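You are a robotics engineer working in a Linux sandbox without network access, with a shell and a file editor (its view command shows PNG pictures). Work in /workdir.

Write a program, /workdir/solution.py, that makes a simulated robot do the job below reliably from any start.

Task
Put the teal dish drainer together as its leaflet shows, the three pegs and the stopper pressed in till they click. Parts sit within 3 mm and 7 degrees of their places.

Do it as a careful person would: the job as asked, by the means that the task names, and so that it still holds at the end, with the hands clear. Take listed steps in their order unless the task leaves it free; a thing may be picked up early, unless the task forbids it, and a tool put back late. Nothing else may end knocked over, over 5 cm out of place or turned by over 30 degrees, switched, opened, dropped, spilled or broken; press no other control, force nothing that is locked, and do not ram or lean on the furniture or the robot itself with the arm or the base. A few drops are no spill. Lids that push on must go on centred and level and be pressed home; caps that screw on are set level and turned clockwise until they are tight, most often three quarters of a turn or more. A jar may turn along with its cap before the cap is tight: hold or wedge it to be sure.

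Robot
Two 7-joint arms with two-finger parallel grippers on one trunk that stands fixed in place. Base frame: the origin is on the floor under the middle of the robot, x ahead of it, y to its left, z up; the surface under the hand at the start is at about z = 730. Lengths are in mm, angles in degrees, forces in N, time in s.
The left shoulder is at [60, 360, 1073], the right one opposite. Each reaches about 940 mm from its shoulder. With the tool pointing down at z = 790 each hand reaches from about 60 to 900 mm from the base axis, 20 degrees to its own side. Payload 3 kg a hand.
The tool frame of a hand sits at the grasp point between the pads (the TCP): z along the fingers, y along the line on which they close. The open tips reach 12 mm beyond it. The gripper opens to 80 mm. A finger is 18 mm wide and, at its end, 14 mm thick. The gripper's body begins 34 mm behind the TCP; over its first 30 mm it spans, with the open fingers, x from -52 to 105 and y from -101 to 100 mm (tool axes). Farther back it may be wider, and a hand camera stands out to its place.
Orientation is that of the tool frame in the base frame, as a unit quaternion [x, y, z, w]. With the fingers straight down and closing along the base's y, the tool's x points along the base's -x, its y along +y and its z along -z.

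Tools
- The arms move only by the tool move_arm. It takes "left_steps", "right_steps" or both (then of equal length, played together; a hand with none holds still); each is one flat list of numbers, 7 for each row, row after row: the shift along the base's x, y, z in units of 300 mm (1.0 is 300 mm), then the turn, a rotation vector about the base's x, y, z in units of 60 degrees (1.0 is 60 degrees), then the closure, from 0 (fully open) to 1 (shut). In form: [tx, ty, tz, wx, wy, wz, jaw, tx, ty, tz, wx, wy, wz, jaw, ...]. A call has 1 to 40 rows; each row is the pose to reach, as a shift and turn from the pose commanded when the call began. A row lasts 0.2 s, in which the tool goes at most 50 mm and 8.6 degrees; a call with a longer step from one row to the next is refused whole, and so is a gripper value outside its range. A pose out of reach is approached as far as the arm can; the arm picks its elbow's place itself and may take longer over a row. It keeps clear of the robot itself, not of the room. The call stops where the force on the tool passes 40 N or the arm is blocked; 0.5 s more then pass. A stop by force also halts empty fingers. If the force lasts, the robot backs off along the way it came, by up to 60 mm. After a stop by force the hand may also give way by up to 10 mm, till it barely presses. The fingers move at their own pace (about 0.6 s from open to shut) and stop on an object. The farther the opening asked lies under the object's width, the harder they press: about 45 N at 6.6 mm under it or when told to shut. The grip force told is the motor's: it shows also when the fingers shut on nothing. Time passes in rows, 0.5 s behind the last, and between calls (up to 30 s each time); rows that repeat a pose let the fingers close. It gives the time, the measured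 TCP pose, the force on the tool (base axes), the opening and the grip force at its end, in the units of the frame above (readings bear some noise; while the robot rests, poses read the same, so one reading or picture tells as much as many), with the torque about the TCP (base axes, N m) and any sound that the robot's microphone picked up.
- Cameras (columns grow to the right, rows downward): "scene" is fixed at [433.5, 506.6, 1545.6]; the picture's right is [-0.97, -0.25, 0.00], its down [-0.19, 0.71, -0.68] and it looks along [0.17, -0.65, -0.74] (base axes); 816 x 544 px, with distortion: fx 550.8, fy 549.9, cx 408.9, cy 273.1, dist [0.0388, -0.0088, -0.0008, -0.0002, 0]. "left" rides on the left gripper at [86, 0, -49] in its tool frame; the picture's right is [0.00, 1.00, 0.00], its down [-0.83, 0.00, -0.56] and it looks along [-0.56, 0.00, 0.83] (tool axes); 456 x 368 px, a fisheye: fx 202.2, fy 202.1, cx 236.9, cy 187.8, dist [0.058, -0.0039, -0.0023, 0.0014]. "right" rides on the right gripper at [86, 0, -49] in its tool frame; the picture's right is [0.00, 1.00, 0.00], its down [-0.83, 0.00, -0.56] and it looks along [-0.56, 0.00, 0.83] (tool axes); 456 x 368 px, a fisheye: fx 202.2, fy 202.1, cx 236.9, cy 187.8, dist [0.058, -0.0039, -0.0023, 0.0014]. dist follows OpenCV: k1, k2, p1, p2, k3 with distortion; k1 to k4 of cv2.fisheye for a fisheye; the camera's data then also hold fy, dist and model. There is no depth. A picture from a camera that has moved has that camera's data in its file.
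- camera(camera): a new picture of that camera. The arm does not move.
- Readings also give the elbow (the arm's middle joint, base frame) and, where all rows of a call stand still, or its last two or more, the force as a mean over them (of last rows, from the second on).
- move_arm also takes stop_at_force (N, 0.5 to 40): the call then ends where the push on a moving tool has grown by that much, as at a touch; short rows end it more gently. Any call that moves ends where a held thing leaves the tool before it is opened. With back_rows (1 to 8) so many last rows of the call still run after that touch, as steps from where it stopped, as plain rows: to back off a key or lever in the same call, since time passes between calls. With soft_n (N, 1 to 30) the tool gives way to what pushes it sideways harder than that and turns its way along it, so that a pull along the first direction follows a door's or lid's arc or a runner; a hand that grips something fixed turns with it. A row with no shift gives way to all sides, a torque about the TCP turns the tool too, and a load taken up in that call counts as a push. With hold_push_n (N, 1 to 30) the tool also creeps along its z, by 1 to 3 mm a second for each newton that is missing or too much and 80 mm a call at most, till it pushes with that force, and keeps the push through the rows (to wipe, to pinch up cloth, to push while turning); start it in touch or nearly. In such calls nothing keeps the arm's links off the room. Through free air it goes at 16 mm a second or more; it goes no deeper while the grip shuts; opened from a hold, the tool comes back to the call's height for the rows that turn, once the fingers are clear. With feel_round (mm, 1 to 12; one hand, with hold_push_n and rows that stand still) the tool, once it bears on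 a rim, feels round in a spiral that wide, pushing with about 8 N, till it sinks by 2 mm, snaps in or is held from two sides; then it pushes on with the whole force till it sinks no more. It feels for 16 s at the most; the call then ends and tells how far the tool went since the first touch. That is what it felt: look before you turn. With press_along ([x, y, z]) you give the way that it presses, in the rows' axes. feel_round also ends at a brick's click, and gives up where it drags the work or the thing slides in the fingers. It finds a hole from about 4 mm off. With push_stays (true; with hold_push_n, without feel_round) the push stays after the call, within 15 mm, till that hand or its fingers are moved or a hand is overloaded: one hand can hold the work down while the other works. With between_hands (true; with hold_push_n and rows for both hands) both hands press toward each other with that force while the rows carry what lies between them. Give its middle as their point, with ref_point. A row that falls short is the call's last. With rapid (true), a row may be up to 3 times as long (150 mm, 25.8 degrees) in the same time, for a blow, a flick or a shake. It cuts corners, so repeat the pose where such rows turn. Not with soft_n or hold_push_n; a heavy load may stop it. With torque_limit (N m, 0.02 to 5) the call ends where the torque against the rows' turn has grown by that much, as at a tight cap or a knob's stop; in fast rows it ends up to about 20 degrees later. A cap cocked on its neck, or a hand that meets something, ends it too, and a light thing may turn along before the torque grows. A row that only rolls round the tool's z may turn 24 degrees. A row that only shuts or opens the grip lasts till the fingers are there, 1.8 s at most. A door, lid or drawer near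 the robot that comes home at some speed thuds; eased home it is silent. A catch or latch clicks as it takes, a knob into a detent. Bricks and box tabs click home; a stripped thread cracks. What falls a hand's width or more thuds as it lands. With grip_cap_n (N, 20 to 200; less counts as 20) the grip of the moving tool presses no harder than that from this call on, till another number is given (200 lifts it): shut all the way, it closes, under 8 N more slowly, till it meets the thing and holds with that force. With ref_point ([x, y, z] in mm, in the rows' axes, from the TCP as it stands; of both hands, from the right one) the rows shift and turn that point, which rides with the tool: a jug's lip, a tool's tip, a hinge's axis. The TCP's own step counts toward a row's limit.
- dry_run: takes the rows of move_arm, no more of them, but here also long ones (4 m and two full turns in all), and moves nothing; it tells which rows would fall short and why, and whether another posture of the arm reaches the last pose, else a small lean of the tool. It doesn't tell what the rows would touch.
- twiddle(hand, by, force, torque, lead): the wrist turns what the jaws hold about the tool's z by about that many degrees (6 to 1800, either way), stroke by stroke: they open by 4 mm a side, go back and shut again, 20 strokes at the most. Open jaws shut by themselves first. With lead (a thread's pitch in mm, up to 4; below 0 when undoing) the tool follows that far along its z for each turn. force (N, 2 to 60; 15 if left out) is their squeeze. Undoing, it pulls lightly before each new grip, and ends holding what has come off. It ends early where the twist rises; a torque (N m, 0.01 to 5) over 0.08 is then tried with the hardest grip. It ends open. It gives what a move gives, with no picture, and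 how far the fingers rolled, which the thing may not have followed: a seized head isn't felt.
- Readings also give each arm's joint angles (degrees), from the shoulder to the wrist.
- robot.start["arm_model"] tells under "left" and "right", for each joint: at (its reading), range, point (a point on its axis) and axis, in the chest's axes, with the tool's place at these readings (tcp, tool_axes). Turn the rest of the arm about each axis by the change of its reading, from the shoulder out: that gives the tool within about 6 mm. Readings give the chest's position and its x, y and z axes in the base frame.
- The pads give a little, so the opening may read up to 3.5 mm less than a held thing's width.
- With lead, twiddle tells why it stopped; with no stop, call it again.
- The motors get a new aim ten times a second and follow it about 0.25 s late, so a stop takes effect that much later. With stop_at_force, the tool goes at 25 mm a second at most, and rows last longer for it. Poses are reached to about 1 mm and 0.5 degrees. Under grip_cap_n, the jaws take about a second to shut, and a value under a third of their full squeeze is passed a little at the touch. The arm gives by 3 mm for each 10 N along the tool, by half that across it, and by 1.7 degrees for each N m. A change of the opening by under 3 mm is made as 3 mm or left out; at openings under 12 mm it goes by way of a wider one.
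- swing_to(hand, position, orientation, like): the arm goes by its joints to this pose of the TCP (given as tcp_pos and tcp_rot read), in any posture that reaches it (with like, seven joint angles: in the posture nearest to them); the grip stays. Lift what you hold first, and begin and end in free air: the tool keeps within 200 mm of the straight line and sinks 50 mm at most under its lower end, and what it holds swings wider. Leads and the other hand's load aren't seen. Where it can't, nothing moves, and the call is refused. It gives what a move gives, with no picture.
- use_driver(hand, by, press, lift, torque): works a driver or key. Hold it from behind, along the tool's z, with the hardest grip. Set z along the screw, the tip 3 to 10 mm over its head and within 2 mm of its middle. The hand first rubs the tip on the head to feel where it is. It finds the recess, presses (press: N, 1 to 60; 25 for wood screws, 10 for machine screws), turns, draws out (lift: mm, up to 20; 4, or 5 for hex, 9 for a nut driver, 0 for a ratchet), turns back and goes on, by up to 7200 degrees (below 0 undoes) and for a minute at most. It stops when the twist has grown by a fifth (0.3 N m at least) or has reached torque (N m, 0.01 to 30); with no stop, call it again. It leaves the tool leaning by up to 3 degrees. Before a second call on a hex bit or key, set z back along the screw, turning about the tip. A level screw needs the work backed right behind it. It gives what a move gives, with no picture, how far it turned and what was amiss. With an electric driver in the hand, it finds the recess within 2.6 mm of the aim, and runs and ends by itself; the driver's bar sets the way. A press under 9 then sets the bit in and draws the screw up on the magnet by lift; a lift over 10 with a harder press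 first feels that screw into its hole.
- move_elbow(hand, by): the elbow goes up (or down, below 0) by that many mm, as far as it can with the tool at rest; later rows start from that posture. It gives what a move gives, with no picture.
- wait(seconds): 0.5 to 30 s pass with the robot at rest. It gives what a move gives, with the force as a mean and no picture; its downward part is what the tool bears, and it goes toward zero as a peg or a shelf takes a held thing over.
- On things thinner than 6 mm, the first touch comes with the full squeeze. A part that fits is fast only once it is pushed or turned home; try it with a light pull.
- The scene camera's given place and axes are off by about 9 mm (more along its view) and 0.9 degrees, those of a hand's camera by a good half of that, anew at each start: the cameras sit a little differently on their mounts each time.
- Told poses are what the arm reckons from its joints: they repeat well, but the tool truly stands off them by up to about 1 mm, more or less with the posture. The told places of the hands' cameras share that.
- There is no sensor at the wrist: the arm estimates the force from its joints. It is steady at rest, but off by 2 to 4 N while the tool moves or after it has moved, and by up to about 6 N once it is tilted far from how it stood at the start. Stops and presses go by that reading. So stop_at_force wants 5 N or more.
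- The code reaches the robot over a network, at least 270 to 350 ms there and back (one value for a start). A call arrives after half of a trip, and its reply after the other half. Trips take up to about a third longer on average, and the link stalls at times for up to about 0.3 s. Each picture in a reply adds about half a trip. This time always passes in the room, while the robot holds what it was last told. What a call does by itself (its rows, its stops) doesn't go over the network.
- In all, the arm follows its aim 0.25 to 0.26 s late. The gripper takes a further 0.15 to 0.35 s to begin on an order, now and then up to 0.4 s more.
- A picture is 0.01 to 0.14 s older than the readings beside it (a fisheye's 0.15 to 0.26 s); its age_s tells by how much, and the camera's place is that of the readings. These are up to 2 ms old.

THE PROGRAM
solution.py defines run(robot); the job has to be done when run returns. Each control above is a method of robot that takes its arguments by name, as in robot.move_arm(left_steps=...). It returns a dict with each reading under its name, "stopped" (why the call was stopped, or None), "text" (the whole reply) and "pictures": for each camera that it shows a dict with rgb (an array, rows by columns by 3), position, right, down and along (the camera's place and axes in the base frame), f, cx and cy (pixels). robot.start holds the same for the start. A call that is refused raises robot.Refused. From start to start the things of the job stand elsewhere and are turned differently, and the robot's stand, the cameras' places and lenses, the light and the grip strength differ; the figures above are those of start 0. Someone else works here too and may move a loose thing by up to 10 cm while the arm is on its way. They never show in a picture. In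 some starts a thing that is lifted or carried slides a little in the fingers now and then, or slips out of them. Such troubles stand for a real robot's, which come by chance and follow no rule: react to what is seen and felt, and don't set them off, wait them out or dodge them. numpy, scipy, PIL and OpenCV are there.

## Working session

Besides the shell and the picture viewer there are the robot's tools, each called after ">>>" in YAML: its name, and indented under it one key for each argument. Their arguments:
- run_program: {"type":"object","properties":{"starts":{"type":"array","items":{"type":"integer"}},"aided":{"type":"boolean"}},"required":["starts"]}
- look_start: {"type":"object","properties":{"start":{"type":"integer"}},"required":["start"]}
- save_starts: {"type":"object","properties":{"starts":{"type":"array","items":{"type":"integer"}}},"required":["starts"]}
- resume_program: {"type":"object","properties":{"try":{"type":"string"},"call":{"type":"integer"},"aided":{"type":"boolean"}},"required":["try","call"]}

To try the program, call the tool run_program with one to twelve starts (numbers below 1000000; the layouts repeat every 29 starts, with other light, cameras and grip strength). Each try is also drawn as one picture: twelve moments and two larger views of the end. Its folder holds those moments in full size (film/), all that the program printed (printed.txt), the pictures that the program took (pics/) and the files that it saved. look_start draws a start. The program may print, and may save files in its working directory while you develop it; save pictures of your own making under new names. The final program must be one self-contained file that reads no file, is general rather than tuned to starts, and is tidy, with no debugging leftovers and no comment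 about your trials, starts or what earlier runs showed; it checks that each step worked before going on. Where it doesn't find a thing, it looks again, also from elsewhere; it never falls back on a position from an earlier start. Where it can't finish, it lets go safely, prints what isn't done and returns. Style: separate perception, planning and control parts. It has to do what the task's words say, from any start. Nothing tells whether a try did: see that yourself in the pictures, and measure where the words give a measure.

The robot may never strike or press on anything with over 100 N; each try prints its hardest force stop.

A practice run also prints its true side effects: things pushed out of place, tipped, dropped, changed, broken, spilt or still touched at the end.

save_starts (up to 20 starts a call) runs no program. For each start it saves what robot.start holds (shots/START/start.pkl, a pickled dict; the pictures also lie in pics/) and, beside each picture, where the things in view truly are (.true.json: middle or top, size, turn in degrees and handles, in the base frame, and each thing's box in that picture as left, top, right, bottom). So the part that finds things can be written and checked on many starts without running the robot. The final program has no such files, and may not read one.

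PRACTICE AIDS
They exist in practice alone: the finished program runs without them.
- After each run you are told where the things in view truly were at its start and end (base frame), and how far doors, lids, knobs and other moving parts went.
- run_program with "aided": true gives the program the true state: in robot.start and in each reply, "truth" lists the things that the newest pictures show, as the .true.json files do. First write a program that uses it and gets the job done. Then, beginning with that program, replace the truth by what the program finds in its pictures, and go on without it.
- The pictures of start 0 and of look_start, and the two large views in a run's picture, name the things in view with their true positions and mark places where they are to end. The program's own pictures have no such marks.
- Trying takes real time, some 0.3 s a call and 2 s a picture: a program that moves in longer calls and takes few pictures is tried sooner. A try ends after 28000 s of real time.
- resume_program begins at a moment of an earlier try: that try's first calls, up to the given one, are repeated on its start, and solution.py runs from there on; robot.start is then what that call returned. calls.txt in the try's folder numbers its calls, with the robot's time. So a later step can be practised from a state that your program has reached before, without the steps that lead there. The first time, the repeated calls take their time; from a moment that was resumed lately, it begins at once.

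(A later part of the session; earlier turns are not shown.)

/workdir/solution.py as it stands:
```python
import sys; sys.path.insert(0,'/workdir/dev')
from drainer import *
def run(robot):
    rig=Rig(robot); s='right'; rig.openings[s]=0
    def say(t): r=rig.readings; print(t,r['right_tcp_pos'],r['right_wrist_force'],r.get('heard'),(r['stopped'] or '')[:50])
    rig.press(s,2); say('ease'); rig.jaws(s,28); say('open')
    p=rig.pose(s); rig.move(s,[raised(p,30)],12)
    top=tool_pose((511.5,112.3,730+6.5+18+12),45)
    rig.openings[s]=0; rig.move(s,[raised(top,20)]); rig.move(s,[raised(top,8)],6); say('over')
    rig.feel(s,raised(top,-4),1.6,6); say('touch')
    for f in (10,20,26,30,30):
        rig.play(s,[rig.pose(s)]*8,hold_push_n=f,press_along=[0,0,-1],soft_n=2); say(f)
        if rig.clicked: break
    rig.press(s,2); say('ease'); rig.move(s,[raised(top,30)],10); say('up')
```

```bash
cd /workdir && cat build.py && cat src/a_head.py src/b_*.py
```

```text
import glob,sys
txt=''.join(open(f).read() for f in sorted(glob.glob('/workdir/src/*.py')))
open('/workdir/dev/drainer.py','w').write(txt.rstrip()+'\n')
if 'final' in sys.argv: open('/workdir/solution.py','w').write(txt.rstrip()+'\n')
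"""Assembles the teal dish drainer in the order of its leaflet.

The file has five parts: geometry, the models of the kit and the hand, perception (pictures to poses),
planning (poses to grasps and routes), and control (moves, and the job itself).
Lengths are in mm and poses are 4 x 4 matrices in the robot's base frame, unless a name says otherwise.
"""
import copy
import heapq
import itertools
from dataclasses import dataclass
from functools import cache, cached_property

import cv2
import numpy as np
from scipy import fft, ndimage
from scipy.spatial import ConvexHull
from scipy.spatial.transform import Rotation


# ======================================================================================================
# Geometry
# ======================================================================================================

UP = np.array([0.0, 0.0, 1.0])


def unit(vectors):
    vectors = np.asarray(vectors, float)
    return vectors / (np.linalg.norm(vectors, axis=-1, keepdims=True) + 1e-12)


def frame(position=(0, 0, 0), axes=np.eye(3)):
    pose = np.eye(4)
    pose[:3, :3], pose[:3, 3] = axes, position
    return pose


def shift(x=0.0, y=0.0, z=0.0):
    return frame((x, y, z))


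def turn(axis, degrees):
    """A turn about 'x', 'y', 'z' or a given direction."""
    axis = np.eye(3)["xyz".index(axis)] if isinstance(axis, str) else unit(axis)
    return frame(axes=cv2.Rodrigues(axis * np.radians(degrees))[0])


def level(x, y, z, yaw=0.0):
    return shift(x, y, z) @ turn("z", yaw)


def nudge(delta):
    """The pose for a small change: a shift, then a rotation vector in radians."""
    return frame(delta[:3], cv2.Rodrigues(np.array(delta[3:], float))[0])


def inverse(pose):
    return frame(-pose[:3, :3].T @ pose[:3, 3], pose[:3, :3].T)


def carry(pose, points):
    return np.asarray(points, float) @ pose[:3, :3].T + pose[:3, 3]


def yaw_of(pose):
    return np.degrees(np.arctan2(pose[1, 0], pose[0, 0]))


def tilt_of(pose):
    return np.degrees(np.arccos(np.clip(pose[2, 2], -1, 1)))


def level_under(pose, z):
    return level(pose[0, 3], pose[1, 3], z, yaw_of(pose))


def raised(pose, by):
    return shift(z=by) @ pose


def at_height(pose, z):
    return raised(pose, z - pose[2, 3])


def wrap(degrees, period=360):
    return (degrees + period / 2) % period - period / 2


def rotation_between(start, goal):
    """The rotation vector, in degrees about the base's axes, that turns one pose into the other."""
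    return Rotation.from_matrix(goal[:3, :3] @ start[:3, :3].T).as_rotvec(degrees=True)


def gap(a, b):
    return float(np.linalg.norm(a[:3, 3] - b[:3, 3]))


def grid(*axes):
    return np.stack(np.meshgrid(*axes, indexing="ij"), -1).reshape(-1, len(axes))


def box(xs, ys, zs):
    return grid(xs, ys, zs).astype(float)


def ring(radius, z, centre=(0, 0), count=32):
    angles = np.arange(count) * 2 * np.pi / count
    return np.column_stack([centre[0] + radius * np.cos(angles), centre[1] + radius * np.sin(angles),
                            np.full(count, float(z))])


def lathe(profile, centre=(0, 0), count=32):
    """Corners of a solid of revolution, from (radius, z) pairs."""
    return np.vstack([ring(radius, z, centre, count) for radius, z in profile])


def rounded_rectangle(half_x, half_y, radius, z):
    angles = np.radians(np.arange(0, 360, 90)[:, None] + np.linspace(0, 90, 5)).ravel()
    signs = np.repeat([[1, 1], [-1, 1], [-1, -1], [1, -1]], 5, axis=0)
    xy = signs * [half_x - radius, half_y - radius] + radius * np.column_stack([np.cos(angles), np.sin(angles)])
    return np.column_stack([xy, np.full(len(xy), float(z))])


def plate(half_outline, thickness):
    """Corners of an upright plate, from the (x, z) outline of its right half."""
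    return np.array([(side * x, face * thickness / 2, z)
                     for x, z in half_outline for side in (-1, 1) for face in (-1, 1)])


def along_line(corners, spacing):
    """Evenly spread points on a polyline, with the index of the stretch that each lies on."""
    ends = np.concatenate([[0], np.cumsum(np.linalg.norm(np.diff(corners, axis=0), axis=1))])
    count = max(1, round(ends[-1] / spacing))
    at = (np.arange(count) + 0.5) * ends[-1] / count
    points = np.column_stack([np.interp(at, ends, corners[:, k]) for k in range(3)])
    return points, np.searchsorted(ends, at) - 1


class Solid:
    """A convex solid."""

    def __init__(self, corners):
        self.hull = ConvexHull(corners)
        self.corners = self.hull.points[self.hull.vertices]
        self.planes = np.unique(self.hull.equations.round(5), axis=0)
        self.middle = (self.corners.min(0) + self.corners.max(0)) / 2
        self.radius = np.linalg.norm(self.corners - self.middle, axis=1).max()

    def at(self, pose):
        moved = copy.copy(self)
        moved.corners, moved.middle = carry(pose, self.corners), carry(pose, self.middle)
        moved.planes = self.planes @ inverse(pose)
        return moved

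    def span(self, places):
        """The heights of its underside and its top over each (x, y); the first is the greater beside it."""
        rise = self.planes[:, 2] + 1e-7
        heights = -(places @ self.planes[:, :2].T + self.planes[:, 3]) / rise
        return heights[:, rise < 0].max(1), heights[:, rise > 0].min(1)

    def edges(self):
        """Each edge as its two ends and the normals of the faces that meet there."""
        normals = self.hull.equations[:, :3]
        for face, (corners, neighbours) in enumerate(zip(self.hull.simplices, self.hull.neighbors)):
            for k, other in enumerate(neighbours):
                if other > face and normals[face] @ normals[other] < 0.99999:
                    start, end = self.hull.points[np.delete(corners, k)]
                    yield start, end, normals[face], normals[other]

    def skin(self, spacing):
        """Points all over the surface."""
        points = [self.corners]
        for a, b, c in self.hull.points[self.hull.simplices]:
            count = int(np.linalg.norm([b - a, c - a, c - b], axis=1).max() / spacing * 2) + 2
            share = grid(*[np.linspace(0, 1, count)] * 2)
            points.append(a + share[share.sum(1) < 1.001] @ np.array([b - a, c - a]))
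        points = np.vstack(points)
        points = points[np.argsort(-np.abs(points - self.middle).sum(1))]
        return points[np.unique(np.round(points / spacing), axis=0, return_index=True)[1]]

    def hides(self, eye, points, grow):
        """Which of the points lie in or behind the solid, grown by a margin, as seen from the eye."""
        rays = points - eye
        nearest = np.clip(rays @ (self.middle - eye) / (rays * rays).sum(1), 0, 1)
        close = np.linalg.norm(eye + nearest[:, None] * rays - self.middle, axis=1) < self.radius + 2 * abs(grow)
        outside = self.planes[:, :3] @ eye + self.planes[:, 3] - grow
        close &= outside.max() > 0
        if close.any():
            rate = rays[close] @ self.planes[:, :3].T + 1e-9
            share = -outside / rate
            close[close] = np.where(rate < 0, share, 0).max(1) < np.where(rate > 0, share, 1).min(1).clip(max=1)
        return close


class Shape:
    """A rigid thing as convex solids, with samples of the edges that a camera can pick out.

    A sample is a row of point, tangent, the normals of the two faces that meet there, and a flag
    for creases; an edge that is no crease shows only where it forms the outline.
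    """

    def __init__(self, spacing=4.0):
        self.spacing = spacing
        self.solids = []
        self.samples = np.zeros((0, 13))

    def solid(self, corners, edges=True):
        self.solids.append(Solid(corners))
        return self.contour(corners) if edges else self

    def contour(self, corners):
        """The edges of a convex solid, without its bulk."""
        owed = 0.0
        for start, end, first, second in Solid(corners).edges():
            crease = first @ second < 0.8
            length = np.linalg.norm(end - start)
            if crease and length < self.spacing:
                owed += length
                if owed < self.spacing:
                    continue
                owed -= self.spacing
            self._add(along_line(np.array([start, end]), self.spacing)[0], unit(end - start), first, second, crease)
        return self

    def mark(self, corners, wall=0, spacing=None, closed=True):
        """A level edge, counterclockwise. It shows from above (wall 0), or only where the wall that
        belongs to it is seen: one that faces outward (1) or inward (-1)."""
        corners = np.vstack([corners, corners[:1]]) if closed else np.array(corners, float)
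        points, stretch = along_line(corners, spacing or self.spacing)
        tangents = unit(np.diff(corners, axis=0))[stretch]
        facing = unit(wall * np.cross(tangents, UP) - 0.08 * UP) if wall else UP
        self._add(points, tangents, facing, facing, True)
        return self

    def rounded(self):
        """Lets none of its edges so far count as a crease."""
        self.samples[:, 12] = 0
        return self

    def join(self, other, pose):
        directions = (other.samples[:, 3:12].reshape(-1, 3) @ pose[:3, :3].T).reshape(-1, 9)
        moved = np.column_stack([carry(pose, other.samples[:, :3]), directions, other.samples[:, 12]])
        self.samples = np.vstack([self.samples, moved])
        self.solids += [solid.at(pose) for solid in other.solids]
        return self

    def at(self, pose):
        return Shape().join(self, pose)

    def _add(self, points, tangents, first, second, crease):
        columns = [np.broadcast_to(column, points.shape) for column in (points, tangents, first, second)]
        self.samples = np.vstack([self.samples, np.column_stack(columns + [np.full(len(points), crease)])])

    @cached_property
    def corners(self):
        return np.vstack([solid.corners for solid in self.solids])

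    @cached_property
    def skin(self):
        return np.vstack([solid.skin(5.0) for solid in self.solids])

    def section(self, places, z):
        """Which of the (x, y) lie inside it at this height."""
        spans = [solid.span(places) for solid in self.solids]
        return np.any([(low <= z) & (z <= high) for low, high in spans], axis=0)

    def touches(self, points, margin):
        return any((points @ solid.planes[:, :3].T + solid.planes[:, 3]).max(1).min() < margin for solid in self.solids)

    def hides(self, eye, points, grow):
        hidden = np.zeros(len(points), bool)
        for solid in self.solids:
            hidden |= solid.hides(eye, points, grow)
        return hidden

    def shown(self, eye):
        """The edge samples that can be seen from the eye."""
        sight = unit(eye - self.samples[:, :3])
        first, second = (sight * self.samples[:, 6:9]).sum(1), (sight * self.samples[:, 9:12]).sum(1)
        outline = (first > 0) != (second > 0)
        samples = self.samples[outline | ((self.samples[:, 12] > 0) & (np.minimum(first, second) > 0.06))]
        lifted = samples[:, :3] + 0.4 * unit(samples[:, 6:9] + samples[:, 9:12])
        return samples[~self.hides(eye, lifted, -0.1)]


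# ======================================================================================================
# Models of the kit and the hand. A part's frame lies in the middle of its underside, z up.
# ======================================================================================================

FLOOR = 7.5
RAIL_HEIGHT = 18.0
RAIL_HOLES = (-76, -56, -28, 0, 28, 56, 76)
RAIL_PLACES = ((-52, 72), (-52, -8))
SOCKETS = ((-112, -66), (-40, -66), (32, -66))
SOCKET_TOP = 20.7
DRAIN, DRAIN_TOP = (112, -74), 12.9
POT_PLACE, CUP_PLACE, FENCE_TOP = (100, -18), (100, 58), 14.4
PINS = tuple((x + end, y) for x, y in RAIL_PLACES for end in (RAIL_HOLES[0], RAIL_HOLES[-1]))


def base_outline():
    return Shape(8).mark(rounded_rectangle(147.7, 102.8, 13.3, 20.1), wall=-1)


def base_shape():
    shape = base_outline().solid(box((-148, 148), (-103, 103), (0, FLOOR - 0.5)), edges=False)
    for side in (-1, 1):
        shape.solid(box((side * 145, side * 147.5), (-96, 96), (0, 19.7)), edges=False)
        shape.solid(box((-141, 141), (side * 100, side * 102.5), (0, 19.7)), edges=False)
    for centre, bore, radius, top in [(at, 5.5, 10.7, SOCKET_TOP) for at in SOCKETS] + [(DRAIN, 8.6, 13.1, DRAIN_TOP)]:
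        shape.solid(lathe([(radius - 0.6, FLOOR), (radius - 0.6, top - 0.5)], centre, 12), edges=False)
        shape.mark(ring(bore, top, centre), wall=-1 if centre == DRAIN else 0, spacing=2.2)
        shape.mark(ring(radius, top, centre), wall=1, spacing=3).mark(ring(radius, FLOOR, centre), wall=1, spacing=3)
    for z in (FLOOR, FENCE_TOP):
        shape.mark(ring(24.1, z, POT_PLACE), wall=-1, spacing=5).mark(ring(26.5, z, POT_PLACE), wall=1, spacing=5)
    for half, wall in ((30.1, -1), (32.8, 1)):
        for side in (-1, 1):
            fence = side * np.array([(13, -half), (half, -half), (half, half), (13, half)]) + CUP_PLACE
            shape.mark(np.column_stack([fence, np.full(4, FLOOR)]), wall=wall, spacing=5, closed=False)
    for pin in PINS:
        shape.solid(lathe([(2.2, FLOOR), (2.2, 17)], pin, 8), edges=False)
        shape.mark(ring(2.7, FLOOR, pin), wall=1, spacing=1.7)
    return shape


def rail_shape():
    shape = Shape(6).solid(box((-86, 86), (-10, 10), (0, RAIL_HEIGHT)))
    for x in RAIL_HOLES:
        shape.mark(ring(3.4, RAIL_HEIGHT, (x, 0)), spacing=1.8)
    return shape


def divider_shape():
    arc = [(52 * np.cos(a), 35 + 48 * np.sin(a)) for a in np.linspace(0, np.pi / 2, 13)]
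    shape = Shape(4).solid(plate([(52, 15)] + arc, 6))
    for x in (-40, 40):
        shape.solid(lathe([(2, 0), (3, 1.5), (3, 15)], (x, 0), 12))
    return shape


def peg_shape():
    dome = [(7 * np.cos(a), 85.3 + 9.7 * np.sin(a)) for a in np.radians([0, 25, 50, 75])]
    body, spigot = lathe([(6.2, 13), (7, 14)] + dome, count=24), lathe([(3.8, 0), (5, 1.5), (5, 13)], count=24)
    return Shape(3).solid(body).solid(spigot).rounded()


def stopper_shape():
    head, plug = lathe([(11, 7), (12, 8.2), (12, 16.8), (11, 18)]), lathe([(6.7, 0), (8, 1.3), (8, 7)])
    return Shape(2).solid(head).solid(plug).rounded()


def pot_shape():
    return Shape(3).solid(lathe([(23, 0.6), (23, 60)], count=48)).mark(ring(20, 60), spacing=3)


def rib_shape():
    """The two pairs of ribs in the cup that guide the partition."""
    shape = Shape(4)
    for x, y in grid((-1, 1), (-1, 1)):
        shape.solid(box((x * 21.5, x * 26), (y * 2, y * 4.4), (3, 79)))
    return shape


def cup_shape():
    lip = [(27.5 + 1.4 * np.cos(a), 83.6 + 1.4 * np.sin(a)) for a in np.radians([0, 30, 60, 90])]
    rings = [rounded_rectangle(half, half, half - 24.2, z) for half, z in [(27.6, 0), (28.9, 1.3)] + lip]
    shape = Shape(4).contour(np.vstack(rings)).rounded()
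    for quarter in range(4):
        shape.solid(carry(turn("z", 90 * quarter), box((26.7, 28.3), (-26, 26), (1, 84))), edges=False)
    return shape.mark(rounded_rectangle(26.2, 26.2, 3.5, 84.8), spacing=2)


def partition_shape():
    return Shape(3).solid(plate([(22, 0), (25, 5), (25, 88), (15, 100)], 3))


def block_shape(half_x, half_y, height):
    return Shape(6).solid(box((-half_x, half_x), (-half_y, half_y), (0, height)))


def slotted_block_shape():
    shape = block_shape(33, 22, 6)
    for side in (-1, 1):
        shape.solid(box((-33, 33), (side * 2, side * 13.5), (6, 26)))
    return shape


def leaflet_shape():
    """The leaflet on its stand; its foot runs along x, and it leans back toward y."""
    return Shape(12).solid([(x, y, z) for x in (-210, 210) for y, z in ((0, 2.5), (140, 265), (188, 2.5))])


def leaflet_foot_shape():
    strip = Shape().solid(box((-210, 210), (0, 50), (0, 2.2)), edges=False)
    return strip.mark([(-210, 0, 2), (210, 0, 2)], closed=False)


def hand_solids(opening):
    """Corners, in the tool frame, of the two fingers' solids and of the rest of the hand."""
    fingers = []
    for side in (-1, 1):
        def across(near, far):
            return side * (opening / 2 + near), side * (opening / 2 + far)
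        fingers.append(box((-9, 9), across(0, 14), (-7, 11.5)))
        fingers.append(np.vstack([box((-9, 9), across(7, 14), (-7,)),
                                  box((-10.5, 10.5), across(11, 25.5), (-21, -36))]))
    rest = [np.vstack([box((-19, 19), (-97, 97), (-34,)), box((-23, 23), (-101, 101), (-42,)),
                       box((-31, 31), (-101, 101), (-112,))]),
            box((-53, -20), (-17, 17), (-83, -44)),
            np.array([(x, y, -z) for x, z in ((100, 48), (115, 69), (94, 84), (74, 61)) for y in (-17, 17)]),
            np.vstack([box((85,), (-6, 6), (-66, -79)), box((25,), (-6, 6), (-88, -101))]),
            lathe([(47, -104), (47, -260)], count=12),
            box((-40, 40), (-96, 96), (-162, -112))]
    return fingers, rest


@cache
def hand_shape(opening, own_view=False):
    """The hand; its own camera sees no more of it than the fingers and the palm."""
    fingers, rest = hand_solids(opening)
    shape = Shape()
    for corners in fingers + (rest[:1] if own_view else rest):
        shape.solid(corners, edges=False)
    return shape


@dataclass(frozen=True)
class Handling:
    """How a part is gripped across its y axis and set in."""
    width: float
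    heights: tuple              # of the grasp point over its underside, the best first
    openings: tuple             # to take it with, the best first
    release: float              # opening to let it go with
    entry: float                # how far it sinks from the first touch to its seat
    pinches: tuple              # where else to take it if it has fallen over: (point, closing axis, width)
    offsets: tuple = (0,)       # of the grasp point along its x axis
    clicks: bool = False


@dataclass(frozen=True, eq=False)
class Kind:
    """A kind of thing."""
    name: str
    shape: Shape
    period: float               # the turn after which it looks the same; 0 if it is round
    cues: tuple = ()            # the picture layers and heights by which it is found on the table
    sure: float = 0.5           # the support from which it counts as found
    handling: Handling = None
    tint: str = None            # the picture layer in which it stands out
    riders: tuple = ()          # the parts that come standing in it, with their places
    count: int = 1

    @property
    def height(self):
        return self.shape.corners[:, 2].max()


def across_x(x, z, width):
    return tuple(((side * x, 0, z), (1, 0, 0), width) for side in ((-1, 1) if x else (1,)))


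STOPPER = Kind("stopper", stopper_shape(), 0, (("edges", 17), ("grey", 14)), 0.58,
               Handling(24, (21,), (44, 32), 28, 6.5, across_x(0, 10, 24), clicks=True), "grey")
RAIL = Kind("rail", rail_shape(), 180, (("edges", RAIL_HEIGHT),), 0.6,
            Handling(20, (15, 17.5), (38, 30, 25), 24, 11, tuple(((x, 0, 9), (0, 0, 1), 18) for x in (-65, 65)),
                     (0, -20, 20, -40, 40, -60, 60)), count=2)
DIVIDER = Kind("divider", divider_shape(), 180, tint="grey",
               handling=Handling(6, (72.5,), (24, 16), 13, 15, across_x(40, 3.5, 6)))
PEG = Kind("peg", peg_shape(), 0, tint="grey",
           handling=Handling(14, (72, 80, 88), (34, 24), 22, 14, across_x(0, 25, 14), clicks=True))
POT = Kind("brush pot", pot_shape(), 0, (("edges", 60),), 0.5,
           Handling(46, (44, 52, 60), (68, 56), 52, 7, across_x(0, 12, 46)))
CUP = Kind("cutlery cup", cup_shape(), 90, (("edges", 84.5),), 0.5,
           Handling(58, (68, 76, 84), (80, 68), 64, 7, across_x(0, 16, 58)))
PARTITION = Kind("partition", partition_shape(), 180, tint="orange",
                 handling=Handling(3, (80, 90), (24, 14), 13, 76, across_x(0, 22, 50)))
DIVIDER_BLOCK = Kind("divider block", block_shape(58, 95, 22), 180, (("edges", 22), ("grey", 55)), 0.55,
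                     riders=tuple((DIVIDER, shift(0, y, 7)) for y in range(-80, 81, 40)))
PEG_BLOCK = Kind("peg block", block_shape(62, 18, 20), 180, (("edges", 20), ("grey", 30), ("grey", 55)), 0.55,
                 riders=tuple((PEG, shift(x, 0, 6)) for x in (-45, 0, 45)))
SLOTTED_BLOCK = Kind("slotted block", slotted_block_shape(), 180, (("edges", 26), ("orange", 40), ("orange", 80)), 0.48,
                     riders=((PARTITION, shift(0, 0, 6)),))
BASE = Kind("base", base_shape(), 360, (("teal", 5),), 0.55)
LEAFLET = Kind("leaflet", leaflet_shape(), 360, (("edges", 2), ("grey", 2)), 0.45)
LOOSE_KINDS = (CUP, POT, DIVIDER_BLOCK, SLOTTED_BLOCK, RAIL, PEG_BLOCK, STOPPER)
BASE_OUTLINE, RIBS = base_outline(), rib_shape()

# The leaflet's steps in their order: the part, what it goes into, and its seats there.
STEPS = (
    (STOPPER, BASE, [shift(*DRAIN, 6.5)]),
    (RAIL, BASE, [shift(*at, FLOOR) for at in RAIL_PLACES]),
    (DIVIDER, BASE, [level(*np.mean(RAIL_PLACES, 0) + (x, 0), FLOOR + 3, 90) for x in RAIL_HOLES[1:-1]]),
    (PEG, BASE, [shift(*at, SOCKET_TOP - 14) for at in SOCKETS]),
    (POT, BASE, [shift(*POT_PLACE, FLOOR)]),
    (CUP, BASE, [shift(*CUP_PLACE, FLOOR)]),
    (PARTITION, CUP, [shift(0, 0, 3)]),
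)
```

```bash
cd /workdir && cat src/c_vision.py
```

```text
# ======================================================================================================
# Perception: cameras, and fitting a shape's edges to pictures
# ======================================================================================================

LENS_CIRCLE = np.radians(60)
EDGE_NOISE = 0.7
WEAKEST_EDGE = 0.025


class Estimate:
    """A pose, with how far it may be off along and about its own axes (mm and degrees)."""

    def __init__(self, pose, shifts=(0, 0, 0), turns=(0, 0, 0)):
        self.pose = pose.copy()
        self.spread = np.concatenate([np.broadcast_to(shifts, 3), np.radians(np.broadcast_to(turns, 3))]) + 1e-7
        self.moved = np.zeros(6)

    def move(self, delta):
        self.pose = self.pose @ nudge(delta)
        self.moved += delta

    def fix(self):
        self.spread[:], self.moved[:] = 1e-7, 0


def hidden(eye, points, bodies, grow):
    """Which of the points lie in or behind one of the (shape, pose) bodies, as seen from the eye."""
    result = np.zeros(len(points), bool)
    for shape, pose in bodies:
        back = inverse(pose)
        result |= shape.hides(carry(back, eye), carry(back, points), grow)
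    return result


class View:
    """A picture from a hand's camera. Its true place is the told one, corrected by the camera's mount
    and by the slack of the arm's own reckoning."""

    def __init__(self, picture, mount, hands):
        self.picture, self.mount, self.hands = picture, mount, hands
        axes = np.column_stack([picture[name] for name in ("right", "down", "along")])
        self.told = frame(picture["position"], Rotation.from_matrix(axes).as_matrix())
        self.slack = Estimate(np.eye(4))
        self.rgb = cv2.GaussianBlur(picture["rgb"].astype(np.float32), (0, 0), 0.7)

    @property
    def pose(self):
        return self.told @ self.mount.pose @ self.slack.pose

    @property
    def eye(self):
        return self.pose[:3, 3]

    def pixels(self, local):
        """Where points, given in the camera's frame, appear."""
        data = self.picture
        off_axis = np.hypot(local[..., 0], local[..., 1]) + 1e-9
        angle = np.arctan2(off_axis, local[..., 2])
        scale = angle * np.polyval([*data["dist"][::-1], 1], angle ** 2) / off_axis
        return local[..., :2] * scale[..., None] * [data["f"], data["fy"]] + [data["cx"], data["cy"]]

    def project(self, points):
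        return self.pixels(carry(inverse(self.pose), points))

    def sees(self, points, blockers=(), hand_margin=1.5):
        """Which points are in the picture and hidden neither by a hand nor by a (shape, pose) blocker."""
        local = carry(inverse(self.pose), points)
        at = self.pixels(local)
        height, width = self.rgb.shape[:2]
        seen = (unit(local)[:, 2] > np.cos(LENS_CIRCLE)) & (at > 3).all(1) & (at < [width - 4, height - 4]).all(1)
        for bodies, grow in ((self.hands, hand_margin), (blockers, 0.7)):
            seen[seen] = ~hidden(self.eye, points[seen], bodies, grow)
        return seen

    @cached_property
    def teal(self):
        red, green, blue = np.moveaxis(self.rgb, -1, 0)
        return np.clip((np.minimum(green, blue * 1.2) - red) / (green + 15) * 4, 0, 1)

    @cached_property
    def warmth(self):
        """How much redder each pixel is than the wood of the table."""
        warmth = np.log((self.rgb[..., 0] + 6) / (self.rgb[..., 2] + 6))
        return warmth - np.median(np.append(warmth[(warmth > 0.35) & (warmth < 1)], np.float32(0.6)))

    @cached_property
    def grey(self):
        return np.clip((-0.12 - self.warmth) / 0.14, 0, 1) * (1 - self.teal)

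    @cached_property
    def orange(self):
        return np.clip((self.warmth - 0.15) / 0.25, 0, 1)

    @cached_property
    def foreign(self):
        return np.maximum(self.grey + self.teal, self.orange)

    @cached_property
    def slopes(self):
        """Products of the colour's slopes along rows and columns, relative to the brightness."""
        smooth = cv2.GaussianBlur(self.rgb, (0, 0), 0.8)
        scale = 8 * (cv2.GaussianBlur(smooth, (0, 0), 3).mean(2, keepdims=True) + 20)
        dx, dy = cv2.Sobel(smooth, -1, 1, 0) / scale, cv2.Sobel(smooth, -1, 0, 1) / scale
        return np.dstack([(dx * dx).sum(2), 2 * (dx * dy).sum(2), (dy * dy).sum(2)])


def look_up(image, at, method=cv2.INTER_LINEAR):
    """The image's values at an array of pixel places (rows by columns by 2)."""
    return cv2.remap(image, at.astype(np.float32), None, method, borderMode=cv2.BORDER_REPLICATE)


class Sighting:
    """One shape in one view. Its pose is `place`, in the frame `carrier` if a hand holds it."""

    def __init__(self, view, shape, place, blockers=(), carrier=np.eye(4), hand_margin=1.5):
        self.view, self.shape, self.place = view, shape, place
        self.blockers, self.carrier, self.hand_margin = blockers, carrier, hand_margin
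        self.select()

    @property
    def to_camera(self):
        return inverse(self.view.pose) @ self.carrier @ self.place.pose

    def select(self):
        pose = self.carrier @ self.place.pose
        samples = self.shape.shown(carry(inverse(pose), self.view.eye))
        samples = samples[self.view.sees(carry(pose, samples[:, :3]), self.blockers, self.hand_margin)]
        self.points, self.tangents = samples[:, :3], samples[:, 3:6]

    def project(self):
        """The samples' pixels and edge normals, and how the pixels move with the camera and the shape."""
        relative = self.to_camera
        local = carry(relative, self.points)
        at = self.view.pixels(local)
        slope = (self.view.pixels(local[:, None] + 0.01 * np.eye(3)) - at[:, None]).transpose(0, 2, 1) / 0.01
        own_slope = slope @ relative[:3, :3]
        tangent = unit(np.einsum("nik,nk->ni", own_slope, self.tangents))
        by_camera = -np.concatenate([slope, np.cross(local[:, None], slope)], 2)
        by_shape = np.concatenate([own_slope, np.cross(self.points[:, None], own_slope)], 2)
        return at, tangent[:, ::-1] * [1, -1], by_camera, by_shape

    def match(self, reach, layer="rgb"):
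        """Finds, within `reach` pixels across each sample, the edge that the picture shows."""
        at, self.normals = self.project()[:2]
        steps = np.arange(-reach - 1, reach + 1.01, 0.5)
        line = at[:, None] + steps[:, None] * self.normals[:, None]
        aside = self.normals[:, None, ::-1] * [0.7, -0.7]
        image = getattr(self.view, layer)
        colour = sum(look_up(image, line + k * aside, cv2.INTER_CUBIC) for k in (-1, 0, 1)) / 3
        if layer == "rgb":
            rise = np.linalg.norm(colour[:, 2:] - colour[:, :-2], axis=2) / (colour.mean((1, 2)) + 20)[:, None]
        else:
            rise = np.abs(colour[:, 2:] - colour[:, :-2])
        before, here, after, steps = rise[:, :-2], rise[:, 1:-1], rise[:, 2:], steps[2:-2]
        merit = here * (here >= after) * (here > before) * np.exp(-(steps / reach) ** 2)
        best = np.arange(len(at)), merit.argmax(1)
        bend = np.minimum(before[best] - 2 * here[best] + after[best], -1e-9)
        self.offsets = steps[best[1]] + 0.25 * np.clip((before[best] - after[best]) / bend, -1, 1)
        self.found = at + self.offsets[:, None] * self.normals
        strength = here[best] * (merit[best] > 0)
        self.weights = np.clip(strength / WEAKEST_EDGE - 1, 0, 3) / 3


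def fit(sightings, reaches=(3, 2, 1.5), layer="rgb"):
    """Moves the shapes, mounts and slacks, each within its spread, till the edges lie on the pictures'."""
    unknowns = list({id(e): e for s in sightings for e in (s.place, s.view.mount, s.view.slack)}.values())
    span = {id(e): slice(6 * k, 6 * k + 6) for k, e in enumerate(unknowns)}
    spread = np.concatenate([e.spread for e in unknowns])
    for reach in reaches:
        for sighting in sightings:
            sighting.select()
        active = [s for s in sightings if len(s.points)]
        for sighting in active:
            sighting.match(reach, layer)
        for tolerance in (0.5 * reach, 0.3 * reach, 0.3 * reach):
            normal = np.eye(len(spread))
            pull = -np.concatenate([e.moved for e in unknowns]) / spread
            for s in active:
                at, _, by_camera, by_shape = s.project()
                miss = ((s.found - at) * s.normals).sum(1)
                weight = s.weights / (1 + (miss / tolerance) ** 2) / max(EDGE_NOISE, tolerance) ** 2
                columns = np.r_[span[id(s.place)], span[id(s.view.mount)], span[id(s.view.slack)]]
                rows = np.einsum("ni,nik->nk", s.normals, np.concatenate([by_shape, by_camera, by_camera], 2))
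                rows = rows * spread[columns]
                normal[np.ix_(columns, columns)] += rows.T @ (rows * weight[:, None])
                pull[columns] += rows.T @ (weight * miss)
            delta = np.linalg.solve(normal, pull) * spread
            for estimate in unknowns:
                estimate.move(delta[span[id(estimate)]])
    return support(sightings)


def support(sightings):
    """The share of the shapes' edges that the pictures bear out."""
    shares = []
    for sighting in sightings:
        if len(sighting.points):
            sighting.match(2.5)
            shares.append(np.sqrt(sighting.weights) * np.exp(-(sighting.offsets / 1.0) ** 2))
    shares = np.concatenate(shares + [np.zeros(8)])
    return float(shares.mean())


def search(sightings, deltas):
    """Moves the sightings' common shape by the one of the small changes that brings most edges to bear."""
    turns = Rotation.from_rotvec(deltas[:, 3:]).as_matrix()
    every = slice(None, None, max(1, sum(len(s.points) for s in sightings) // 400))
    merit = np.zeros(len(deltas))
    for sighting in (s for s in sightings if len(s.points)):
        normals = sighting.project()[1][every]
        across = np.column_stack([normals[:, 0] ** 2, normals.prod(1), normals[:, 1] ** 2])
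        for batch in np.array_split(np.arange(len(deltas)), len(deltas) // 400 + 1):
            points = sighting.points[every] @ turns[batch].transpose(0, 2, 1) + deltas[batch, None, :3]
            slopes = look_up(sighting.view.slopes, sighting.view.pixels(carry(sighting.to_camera, points)))
            strength = np.sqrt(np.maximum(2 * (slopes * across).sum(2) - slopes[..., 0] - slopes[..., 2], 0))
            merit[batch] += (strength / (strength + 0.06)).sum(1)
    sightings[0].place.move(deltas[merit.argmax()])


def changes(**ranges):
    """All combinations of small changes; each of x, y, z, rx, ry, rz is given as (limit, steps to either side)."""
    axes = []
    for name in ("x", "y", "z", "rx", "ry", "rz"):
        limit, steps = ranges.get(name, (0, 0))
        values = np.unique(np.linspace(-limit, limit, 2 * steps + 1))
        axes.append(np.radians(values) if name[0] == "r" else values)
    return grid(*axes)
```

```bash
cd /workdir && cat src/d_world.py
```

```text
# ======================================================================================================
# Perception: finding things on the table, and keeping track of them
# ======================================================================================================

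TABLE = 730.0
CELL = 2.0
AREA_X, AREA_Y = np.arange(330, 1050, CELL), np.arange(-640, 512, CELL)
SURE = 0.42
NOWHERE = shift(-1000)


@dataclass(eq=False)
class Thing:
    """A thing in the room. One that stands in another, its host, has its place in the host's frame."""
    kind: Kind
    place: np.ndarray
    host: "Thing" = None
    home: tuple = None          # the block that it came in, and its place there
    seat: np.ndarray = None     # its seat in its host, once it is built in
    clicked: bool = False

    @property
    def pose(self):
        return self.host.pose @ self.place if self.host else self.place

    @property
    def root(self):
        """The free-standing thing that it stands in, or itself."""
        return self.host.root if self.host else self

    @property
    def body(self):
        return self.kind.shape, self.pose

    @property
    def top(self):
        return carry(self.pose, self.kind.shape.corners)[:, 2].max()

    @property
    def missing(self):
        return self.root.place is NOWHERE

    @property
    def stray(self):
        """Whether it is a part that stands neither in something nor as it should on the table."""
        at_rest = self.home is None and gap(self.place, on_table(self.place)) < 2 and tilt_of(self.place) < 5
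        return self.host is None and not self.missing and not at_rest

    def lose(self):
        self.host, self.place, self.seat = None, NOWHERE, None


class Chart:
    """Several views laid over each other on level planes. What truly lies in a plane coincides there."""

    def __init__(self, views, blockers=()):
        self.views, self.blockers, self.layers = views, blockers, {}

    def layer(self, name, height):
        if (name, height) not in self.layers:
            points = grid(AREA_X, AREA_Y, [TABLE + height]).reshape(len(AREA_X), len(AREA_Y), 3)
            sparse = points[2::4, 2::4].reshape(-1, 3)
            total, weights = 0, 0.15
            for view in self.views:
                rays = view.eye - sparse
                weight = view.sees(sparse, self.blockers, 6) * unit(rays)[:, 2] * 300 ** 2 / (rays * rays).sum(1)
                weight = np.kron(np.minimum(weight, 1).reshape(len(AREA_X) // 4, -1), np.ones((4, 4)))
                at = view.project(points)
                total = total + weight * (self.edges(view, at) if name == "edges" else look_up(getattr(view, name), at))
                weights = weights + weight
            self.layers[name, height] = (total / weights).astype(np.complex64 if name == "edges" else np.float32)
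        return self.layers[name, height]

    @staticmethod
    def edges(view, at):
        """Edge strength and direction, as complex numbers with twice the direction's angle."""
        image = cv2.GaussianBlur(look_up(view.rgb, at), (0, 0), 0.6)
        scale = 8 * (cv2.GaussianBlur(image, (0, 0), 2).mean(2, keepdims=True) + 20)
        squared = (((cv2.Sobel(image, -1, 0, 1) + 1j * cv2.Sobel(image, -1, 1, 0)) / scale) ** 2).sum(2)
        return squared / (np.abs(squared) + 0.05 ** 2)

    def guesses(self, shape, cues, yaws, count):
        """The level poses at which the shape's outlines and sections match the layers best."""
        stencils = [stencil(shape, *cue) for cue in cues]
        spectra = [fft.fft2(self.layer(*cue).astype(np.complex64)) for cue in cues]
        best, best_yaw = np.full(spectra[0].shape, -9.0), np.zeros(spectra[0].shape)
        step = np.degrees(2 * CELL / max(np.abs(places).max() for places, _ in stencils))
        for yaw in np.arange(yaws[0], yaws[1] + 0.1, step):
            spin, product = np.exp(1j * np.radians(yaw)), 0
            for (name, _), (places, weights), spectrum in zip(cues, stencils, spectra):
                kernel, cells = np.zeros_like(spectrum), np.round(places * spin / CELL)
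                np.add.at(kernel, (cells.real.astype(int), cells.imag.astype(int)),
                          weights * (spin ** 2 if name == "edges" else 1))
                product = product + spectrum * fft.fft2(kernel).conj()
            merit = fft.ifft2(product).real
            best_yaw[merit > best] = yaw
            best = np.maximum(best, merit)
        peaks = np.argwhere(best == ndimage.maximum_filter(best, 11))
        peaks = peaks[np.argsort(-best[tuple(peaks.T)])][:count]
        return [level(AREA_X[i], AREA_Y[j], TABLE, best_yaw[i, j]) for i, j in peaks]


def from_above(shape):
    """The more or less level edge samples that show from above."""
    samples = shape.shown(2000 * UP)
    return samples[np.abs(samples[:, 5]) < 0.5]


def stencil(shape, layer, height):
    """Places (as complex numbers) and weights that pick the shape out of a chart's layer."""
    if layer == "edges":
        rows = from_above(shape)
        rows = rows[np.abs(rows[:, 2] - height) < 3]
        return rows[:, :2] @ [1, 1j], -(rows[:, 3:5] @ [1, 1j]) ** 2 / len(rows)
    xs, ys = (np.arange(-limit, limit + 1) for limit in np.abs(shape.corners[:, :2]).max(0).round() + 14)
    places = grid(xs, ys)
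    distance = ndimage.distance_transform_edt(~shape.section(places, height).reshape(len(xs), -1)).ravel()
    inside, around = distance == 0, (distance > 4) & (distance < 12)
    return (places @ [1, 1j])[inside | around], (inside / inside.sum() - around / around.sum())[inside | around]


def on_table(pose):
    return level_under(pose, TABLE)


def settle(views, shape, pose, blockers=(), within=6, round_thing=False):
    """Fits a level shape that lies within some mm of the given pose. Gives its pose and its support."""
    degrees = 0 if round_thing else min(20, np.degrees(within / np.abs(shape.corners[:, :2]).max()))
    place = Estimate(pose, (30, 30, 0), (0, 0, 3 * degrees))
    sightings = [Sighting(view, shape, place, blockers) for view in views]
    steps = min(8, round(within / 1.5))
    search(sightings, changes(x=(within, steps), y=(within, steps), rz=(degrees, steps)))
    borne = fit(sightings, (3, 2, 1.5))
    return place.pose, borne


def tumble(views, kind, pose, blockers=(), within=6, degrees=14):
    """Fits a part that may be shifted and turned any way from the given pose. Gives its pose and its support."""
    middle = shift(z=kind.height / 2)
    turns = degrees * np.array([1, 1, kind.period > 0])
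    place = Estimate(pose @ middle, 3 * within, 3 * turns)
    sightings = [Sighting(view, kind.shape.at(inverse(middle)), place, blockers, hand_margin=0.7) for view in views]
    scatter = np.random.default_rng(0).normal(0, 0.5, (3000, 6)) * np.append([within] * 3, np.radians(turns))
    for share in (1, 0.4):
        search(sightings, np.vstack([np.zeros(6), share * scatter]))
    borne = fit(sightings, (3, 2, 1.5, 1.5))
    return place.pose @ inverse(middle), borne


def best_views(views, shape, pose, blockers, count=7):
    """The views that show most of a shape, and show it largest."""
    def worth(view):
        return len(Sighting(view, shape, Estimate(pose), blockers).points) / np.linalg.norm(view.eye - pose[:3, 3])
    return sorted(views, key=worth, reverse=True)[:count]


def resting(shape, degrees):
    """How a shape, tipped about its x axis, rests on a level surface."""
    corners = carry(turn("x", degrees), shape.corners)
    return shift(0, -(corners[:, 1].min() + corners[:, 1].max()) / 2, -corners[:, 2].min()) @ turn("x", degrees)


def sits(kind, place, seat):
    """Whether a part's place is close enough to a seat."""
    off = inverse(seat) @ place
    turned = abs(wrap(yaw_of(off), 180)) if kind.period else 0
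    return np.hypot(*off[:2, 3]) < 2.6 and off[2, 3] < 4 and tilt_of(off) < 5 and turned < 5


def ribs_across(views, pose):
    """The cup's pose, turned by a quarter if need be so that its ribs stand on its x axis."""
    def borne(candidate):
        return support([Sighting(view, RIBS, Estimate(candidate), [(CUP.shape, candidate)]) for view in views])
    return max((pose, pose @ turn("z", 90)), key=borne)


def calibrate(views, guess):
    """Fits the base and the cameras' mounts together. Gives the base's pose and its support in each view."""
    place = Estimate(guess, (30, 30, 0.5), (0.05, 0.05, 10))
    fit([Sighting(view, BASE_OUTLINE, place, hand_margin=8) for view in views], (20, 12, 8, 4), "teal")
    either_way = [Estimate(on_table(place.pose) @ turn("z", yaw), (5, 5, 0.2), (0.05, 0.05, 3)) for yaw in (0, 180)]
    place = max(either_way, key=lambda way: support([Sighting(view, BASE.shape, way) for view in views]))
    for view in views:
        view.slack = Estimate(np.eye(4), 0.3, 0.05)
    sightings = [Sighting(view, BASE.shape, place) for view in views]
    fit(sightings, (4, 3, 2, 1.5, 1.5))
    for view in views:
        view.slack.fix()
        view.mount.fix()
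    return on_table(place.pose), [support([sighting]) for sighting in sightings if len(sighting.points) > 150]


class World:
    """What the robot believes to stand on the table."""

    def __init__(self):
        self.things = []
        self.clutter = np.zeros((len(AREA_X), len(AREA_Y)))

    def stock(self, base_pose):
        """Enters the base, and the things that the kit comes with, so far without places."""
        self.things.append(Thing(BASE, base_pose))
        for kind in LOOSE_KINDS:
            for _ in range(kind.count):
                thing = Thing(kind, NOWHERE)
                self.things += [thing] + [Thing(part, place, thing, (thing, place)) for part, place in kind.riders]

    def all(self, kind):
        return [thing for thing in self.things if thing.kind is kind]

    def riders(self, host):
        direct = [thing for thing in self.things if thing.host is host]
        return direct + [rider for thing in direct for rider in self.riders(thing)]

    def bodies(self, without=()):
        return [thing.body for thing in self.things if thing not in without and not thing.missing]

    def besides(self, host):
        return self.bodies([host] + self.riders(host))

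    def whole(self, host, origin):
        """The shape of a thing with all that stands in it, in the frame `origin`."""
        shape = Shape()
        for thing in [host] + self.riders(host):
            shape.join(thing.kind.shape, inverse(origin) @ thing.pose)
        return shape

    def open_steps(self):
        """What is still to be built in, in the leaflet's order: the kind of part, its host and its seat."""
        steps = []
        for kind, host_kind, seats in STEPS:
            host = self.all(host_kind)[0]
            free = [seat for seat in seats if not any(part.seat is seat for part in self.all(kind))]
            if kind is DIVIDER:
                free.sort(key=lambda seat: -(host.pose @ seat)[1, 3])
            steps += [(kind, host, seat) for seat in free]
        return steps

    # ---- From a survey of the whole table

    def update(self, views):
        """Finds out anew where everything is."""
        chart = Chart(views)
        for thing in [thing for thing in self.things if thing.host is None and thing.kind is not LEAFLET]:
            if not self.locate(thing, chart) and thing.kind.handling:
                thing.lose()
        if not self.all(LEAFLET):
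            self.locate_leaflet(chart)
        for part in [thing for thing in self.things if thing.host and not thing.missing]:
            if not self.confirm(part, best_views(views, *part.body, self.bodies([part]))):
                for thing in self.riders(part) + [part]:
                    thing.lose()
        for part in self.things:
            if part.kind.handling and part.place is NOWHERE:
                self.find(part, views)
        self.measure_clutter(views)

    def locate(self, thing, chart):
        """Searches for a thing that stands upright on the table. Tells whether it is there."""
        kind, others = thing.kind, self.besides(thing)
        if not kind.cues:
            return False
        shape = self.whole(thing, thing.place)
        cues = [cue for cue in kind.cues if cue[0] == "edges" or cue[1] < shape.corners[:, 2].max()]
        guesses = chart.guesses(shape, cues, (0, 360 if len(self.riders(thing)) > 1 else kind.period), 5)
        if kind is BASE:
            guesses = [guesses[0], guesses[0] @ turn("z", 180)]
        if not thing.missing:
            guesses.append(on_table(thing.place))
        found = [settle(chart.views, shape, guess, others, 5, kind.period == 0) for guess in guesses]
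        pose, borne = max(found, key=lambda pair: pair[1] * all(gap(pair[0], at) > 18 for _, at in others))
        DEBUG.append((kind.name, [round(b, 2) for _, b in found], pose))
        if borne > kind.sure:
            thing.place = ribs_across(chart.views, pose) if kind is CUP else pose
        return borne > kind.sure

    def locate_leaflet(self, chart):
        """Finds the leaflet by the strip along its foot. If it isn't found, it counts as clutter."""
        guesses = chart.guesses(leaflet_foot_shape(), LEAFLET.cues, (-125, -55), 3)
        found = [settle(chart.views, LEAFLET.shape, guess, self.bodies(), 8) for guess in guesses]
        pose, borne = max(found, key=lambda pair: pair[1])
        DEBUG.append(("leaflet", [round(b, 2) for _, b in found], pose))
        if borne > LEAFLET.sure:
            self.things.append(Thing(LEAFLET, pose))

    def confirm(self, part, views):
        """Tells whether a part stands in its host as it is believed to."""
        place = Estimate(part.place, 1.5, (1.5, 1.5, 2 if part.kind.period else 0))
        others = self.bodies([part])
        borne = fit([Sighting(view, part.kind.shape, place, others, part.host.pose) for view in views])
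        DEBUG.append(("placed", f"{borne:.2f} {part.kind.name[:3]}", inverse(part.place) @ place.pose))
        return borne > SURE and sits(part.kind, place.pose, part.place)

    def find(self, part, views):
        """Searches for a lost part: in its block or a seat, or lying on the table or on the kit."""
        kind, others = part.kind, self.bodies()
        chart, found = Chart(views, others), []
        places = [host.pose @ raised(seat, by) for other, host, seat in self.open_steps() if other is kind
                  for by in (0, min(kind.handling.entry, 10))]
        for pose in places + [block.pose @ place for block, place in filter(None, [part.home])]:
            found.append((pose, support([Sighting(view, kind.shape, Estimate(pose), others) for view in views]) + 0.2))
        for degrees, floor in itertools.product((0, 90, 180), (0, FLOOR, 16, 25)):
            rest = raised(resting(kind.shape, degrees), floor)
            shape, round_thing = kind.shape.at(rest), kind.period == 0 and degrees != 90
            height = np.percentile(from_above(shape)[:, 2], 60, method="nearest").round(1)
            cues = [("edges", height)] + [(kind.tint, height - 1)] * bool(kind.tint)
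            for guess in chart.guesses(shape, cues, (0, 0 if round_thing else 360), 2):
                pose, borne = settle(best_views(views, shape, guess, others, 5), shape, guess, others, 5, round_thing)
                found.append((pose @ rest, borne))
        found = sorted(found, key=lambda pair: -pair[1])[:6]
        found = [tumble(best_views(views, kind.shape, pose, others), kind, pose, others) for pose, _ in found]
        pose, borne = max(found, key=lambda pair: pair[1])
        DEBUG.append(("NOTE find " + kind.name, [round(b, 2) for _, b in found], pose))
        if borne > kind.sure:
            part.place = ribs_across(views, pose) if kind is CUP and tilt_of(pose) < 30 else pose

    def measure_clutter(self, views):
        """How high things may stand that are no part of the kit: up to where some view sees past them."""
        known = np.zeros(self.clutter.shape, np.uint8)
        for shape, pose in self.bodies():
            cells = (carry(pose, shape.corners)[:, 1::-1] - [AREA_Y[0], AREA_X[0]]) / CELL
            cv2.fillConvexPoly(known, cv2.convexHull(cells.round().astype(np.int32)), 1)
        unknown = ndimage.distance_transform_edt(1 - known) * CELL > 14
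        chart, standing = Chart(views, self.bodies()), unknown
        self.clutter[:] = 0
        for height, top in itertools.pairwise((3, 14, 28, 44, 62, 85, 115, 150, 270)):
            filled = ndimage.binary_opening(chart.layer("foreign", height) > 0.5)
            standing = ndimage.binary_dilation(standing, iterations=2) & filled & unknown
            self.clutter[standing] = top

    # ---- From a close look

    def track(self, thing, views, within=6, blockers=()):
        """Corrects the pose of a free-standing thing from new views. Tells whether it is there."""
        ground, round_thing = on_table(thing.place), thing.kind.period == 0 and tilt_of(thing.place) < 10
        shape, others = self.whole(thing, ground), self.besides(thing) + list(blockers)
        pose, borne = settle(views, shape, ground, others, within, round_thing)
        DEBUG.append(("track " + thing.kind.name, round(borne, 2), inverse(ground) @ pose))
        if borne > SURE:
            thing.place = pose @ inverse(ground) @ thing.place
        return borne > SURE

    def register(self, host, views, blockers):
        """Fits a host closely to the first view, and the other views to the host."""
        root, others = host.root, self.bodies([host.root]) + list(blockers)
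        place = Estimate(root.pose, (2, 2, 0.6), (0.12, 0.12, 1))
        for view in views[1:]:
            view.slack = Estimate(np.eye(4), 1.0, 0.15)
        fit([Sighting(view, root.kind.shape, place, others) for view in views], (2, 1.5))
        for view in views[1:]:
            view.slack.fix()
        root.place = on_table(place.pose)
        if host is not root:
            inner = Estimate(level_under(host.place, host.seat[2, 3]), (1.5, 1.5, 0), (0, 0, 2))
            others = self.bodies([host]) + list(blockers)
            fit([Sighting(view, host.kind.shape, inner, others, place.pose) for view in views])
            host.place = inner.pose

    def held_pose(self, part, grip, tool, views):
        """Measures how a part sits between the fingers: close to the given grip, or slid along their faces and
        turned. Gives the tool's pose in the part's frame, and whether the part has slid."""
        shape, others = part.kind.shape.at(inverse(grip)), self.bodies()
        firm, slid = Estimate(np.eye(4), (0.7, 0.3, 0.3), 0.5), Estimate(np.eye(4), (10, 0.3, 12), (0.5, 8, 0.5))
        sightings = [[Sighting(view, shape, place, others, tool, 0.7) for view in views] for place in (firm, slid)]
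        search(sightings[1], changes(x=(12, 7), z=(27, 15), ry=(12, 7)))
        firm_support, slid_support = (fit(some, (4, 3, 2, 1.5)) for some in sightings)
        DEBUG.append(("dheld", round(firm_support, 2), firm.pose))
        DEBUG.append(("dheld", round(slid_support, 2), slid.pose))
        if slid_support > max(firm_support + 0.1, 0.4):
            return grip @ inverse(slid.pose), True
        return grip @ inverse(firm.pose) if firm_support > 0.3 else grip, False


DEBUG = []
```

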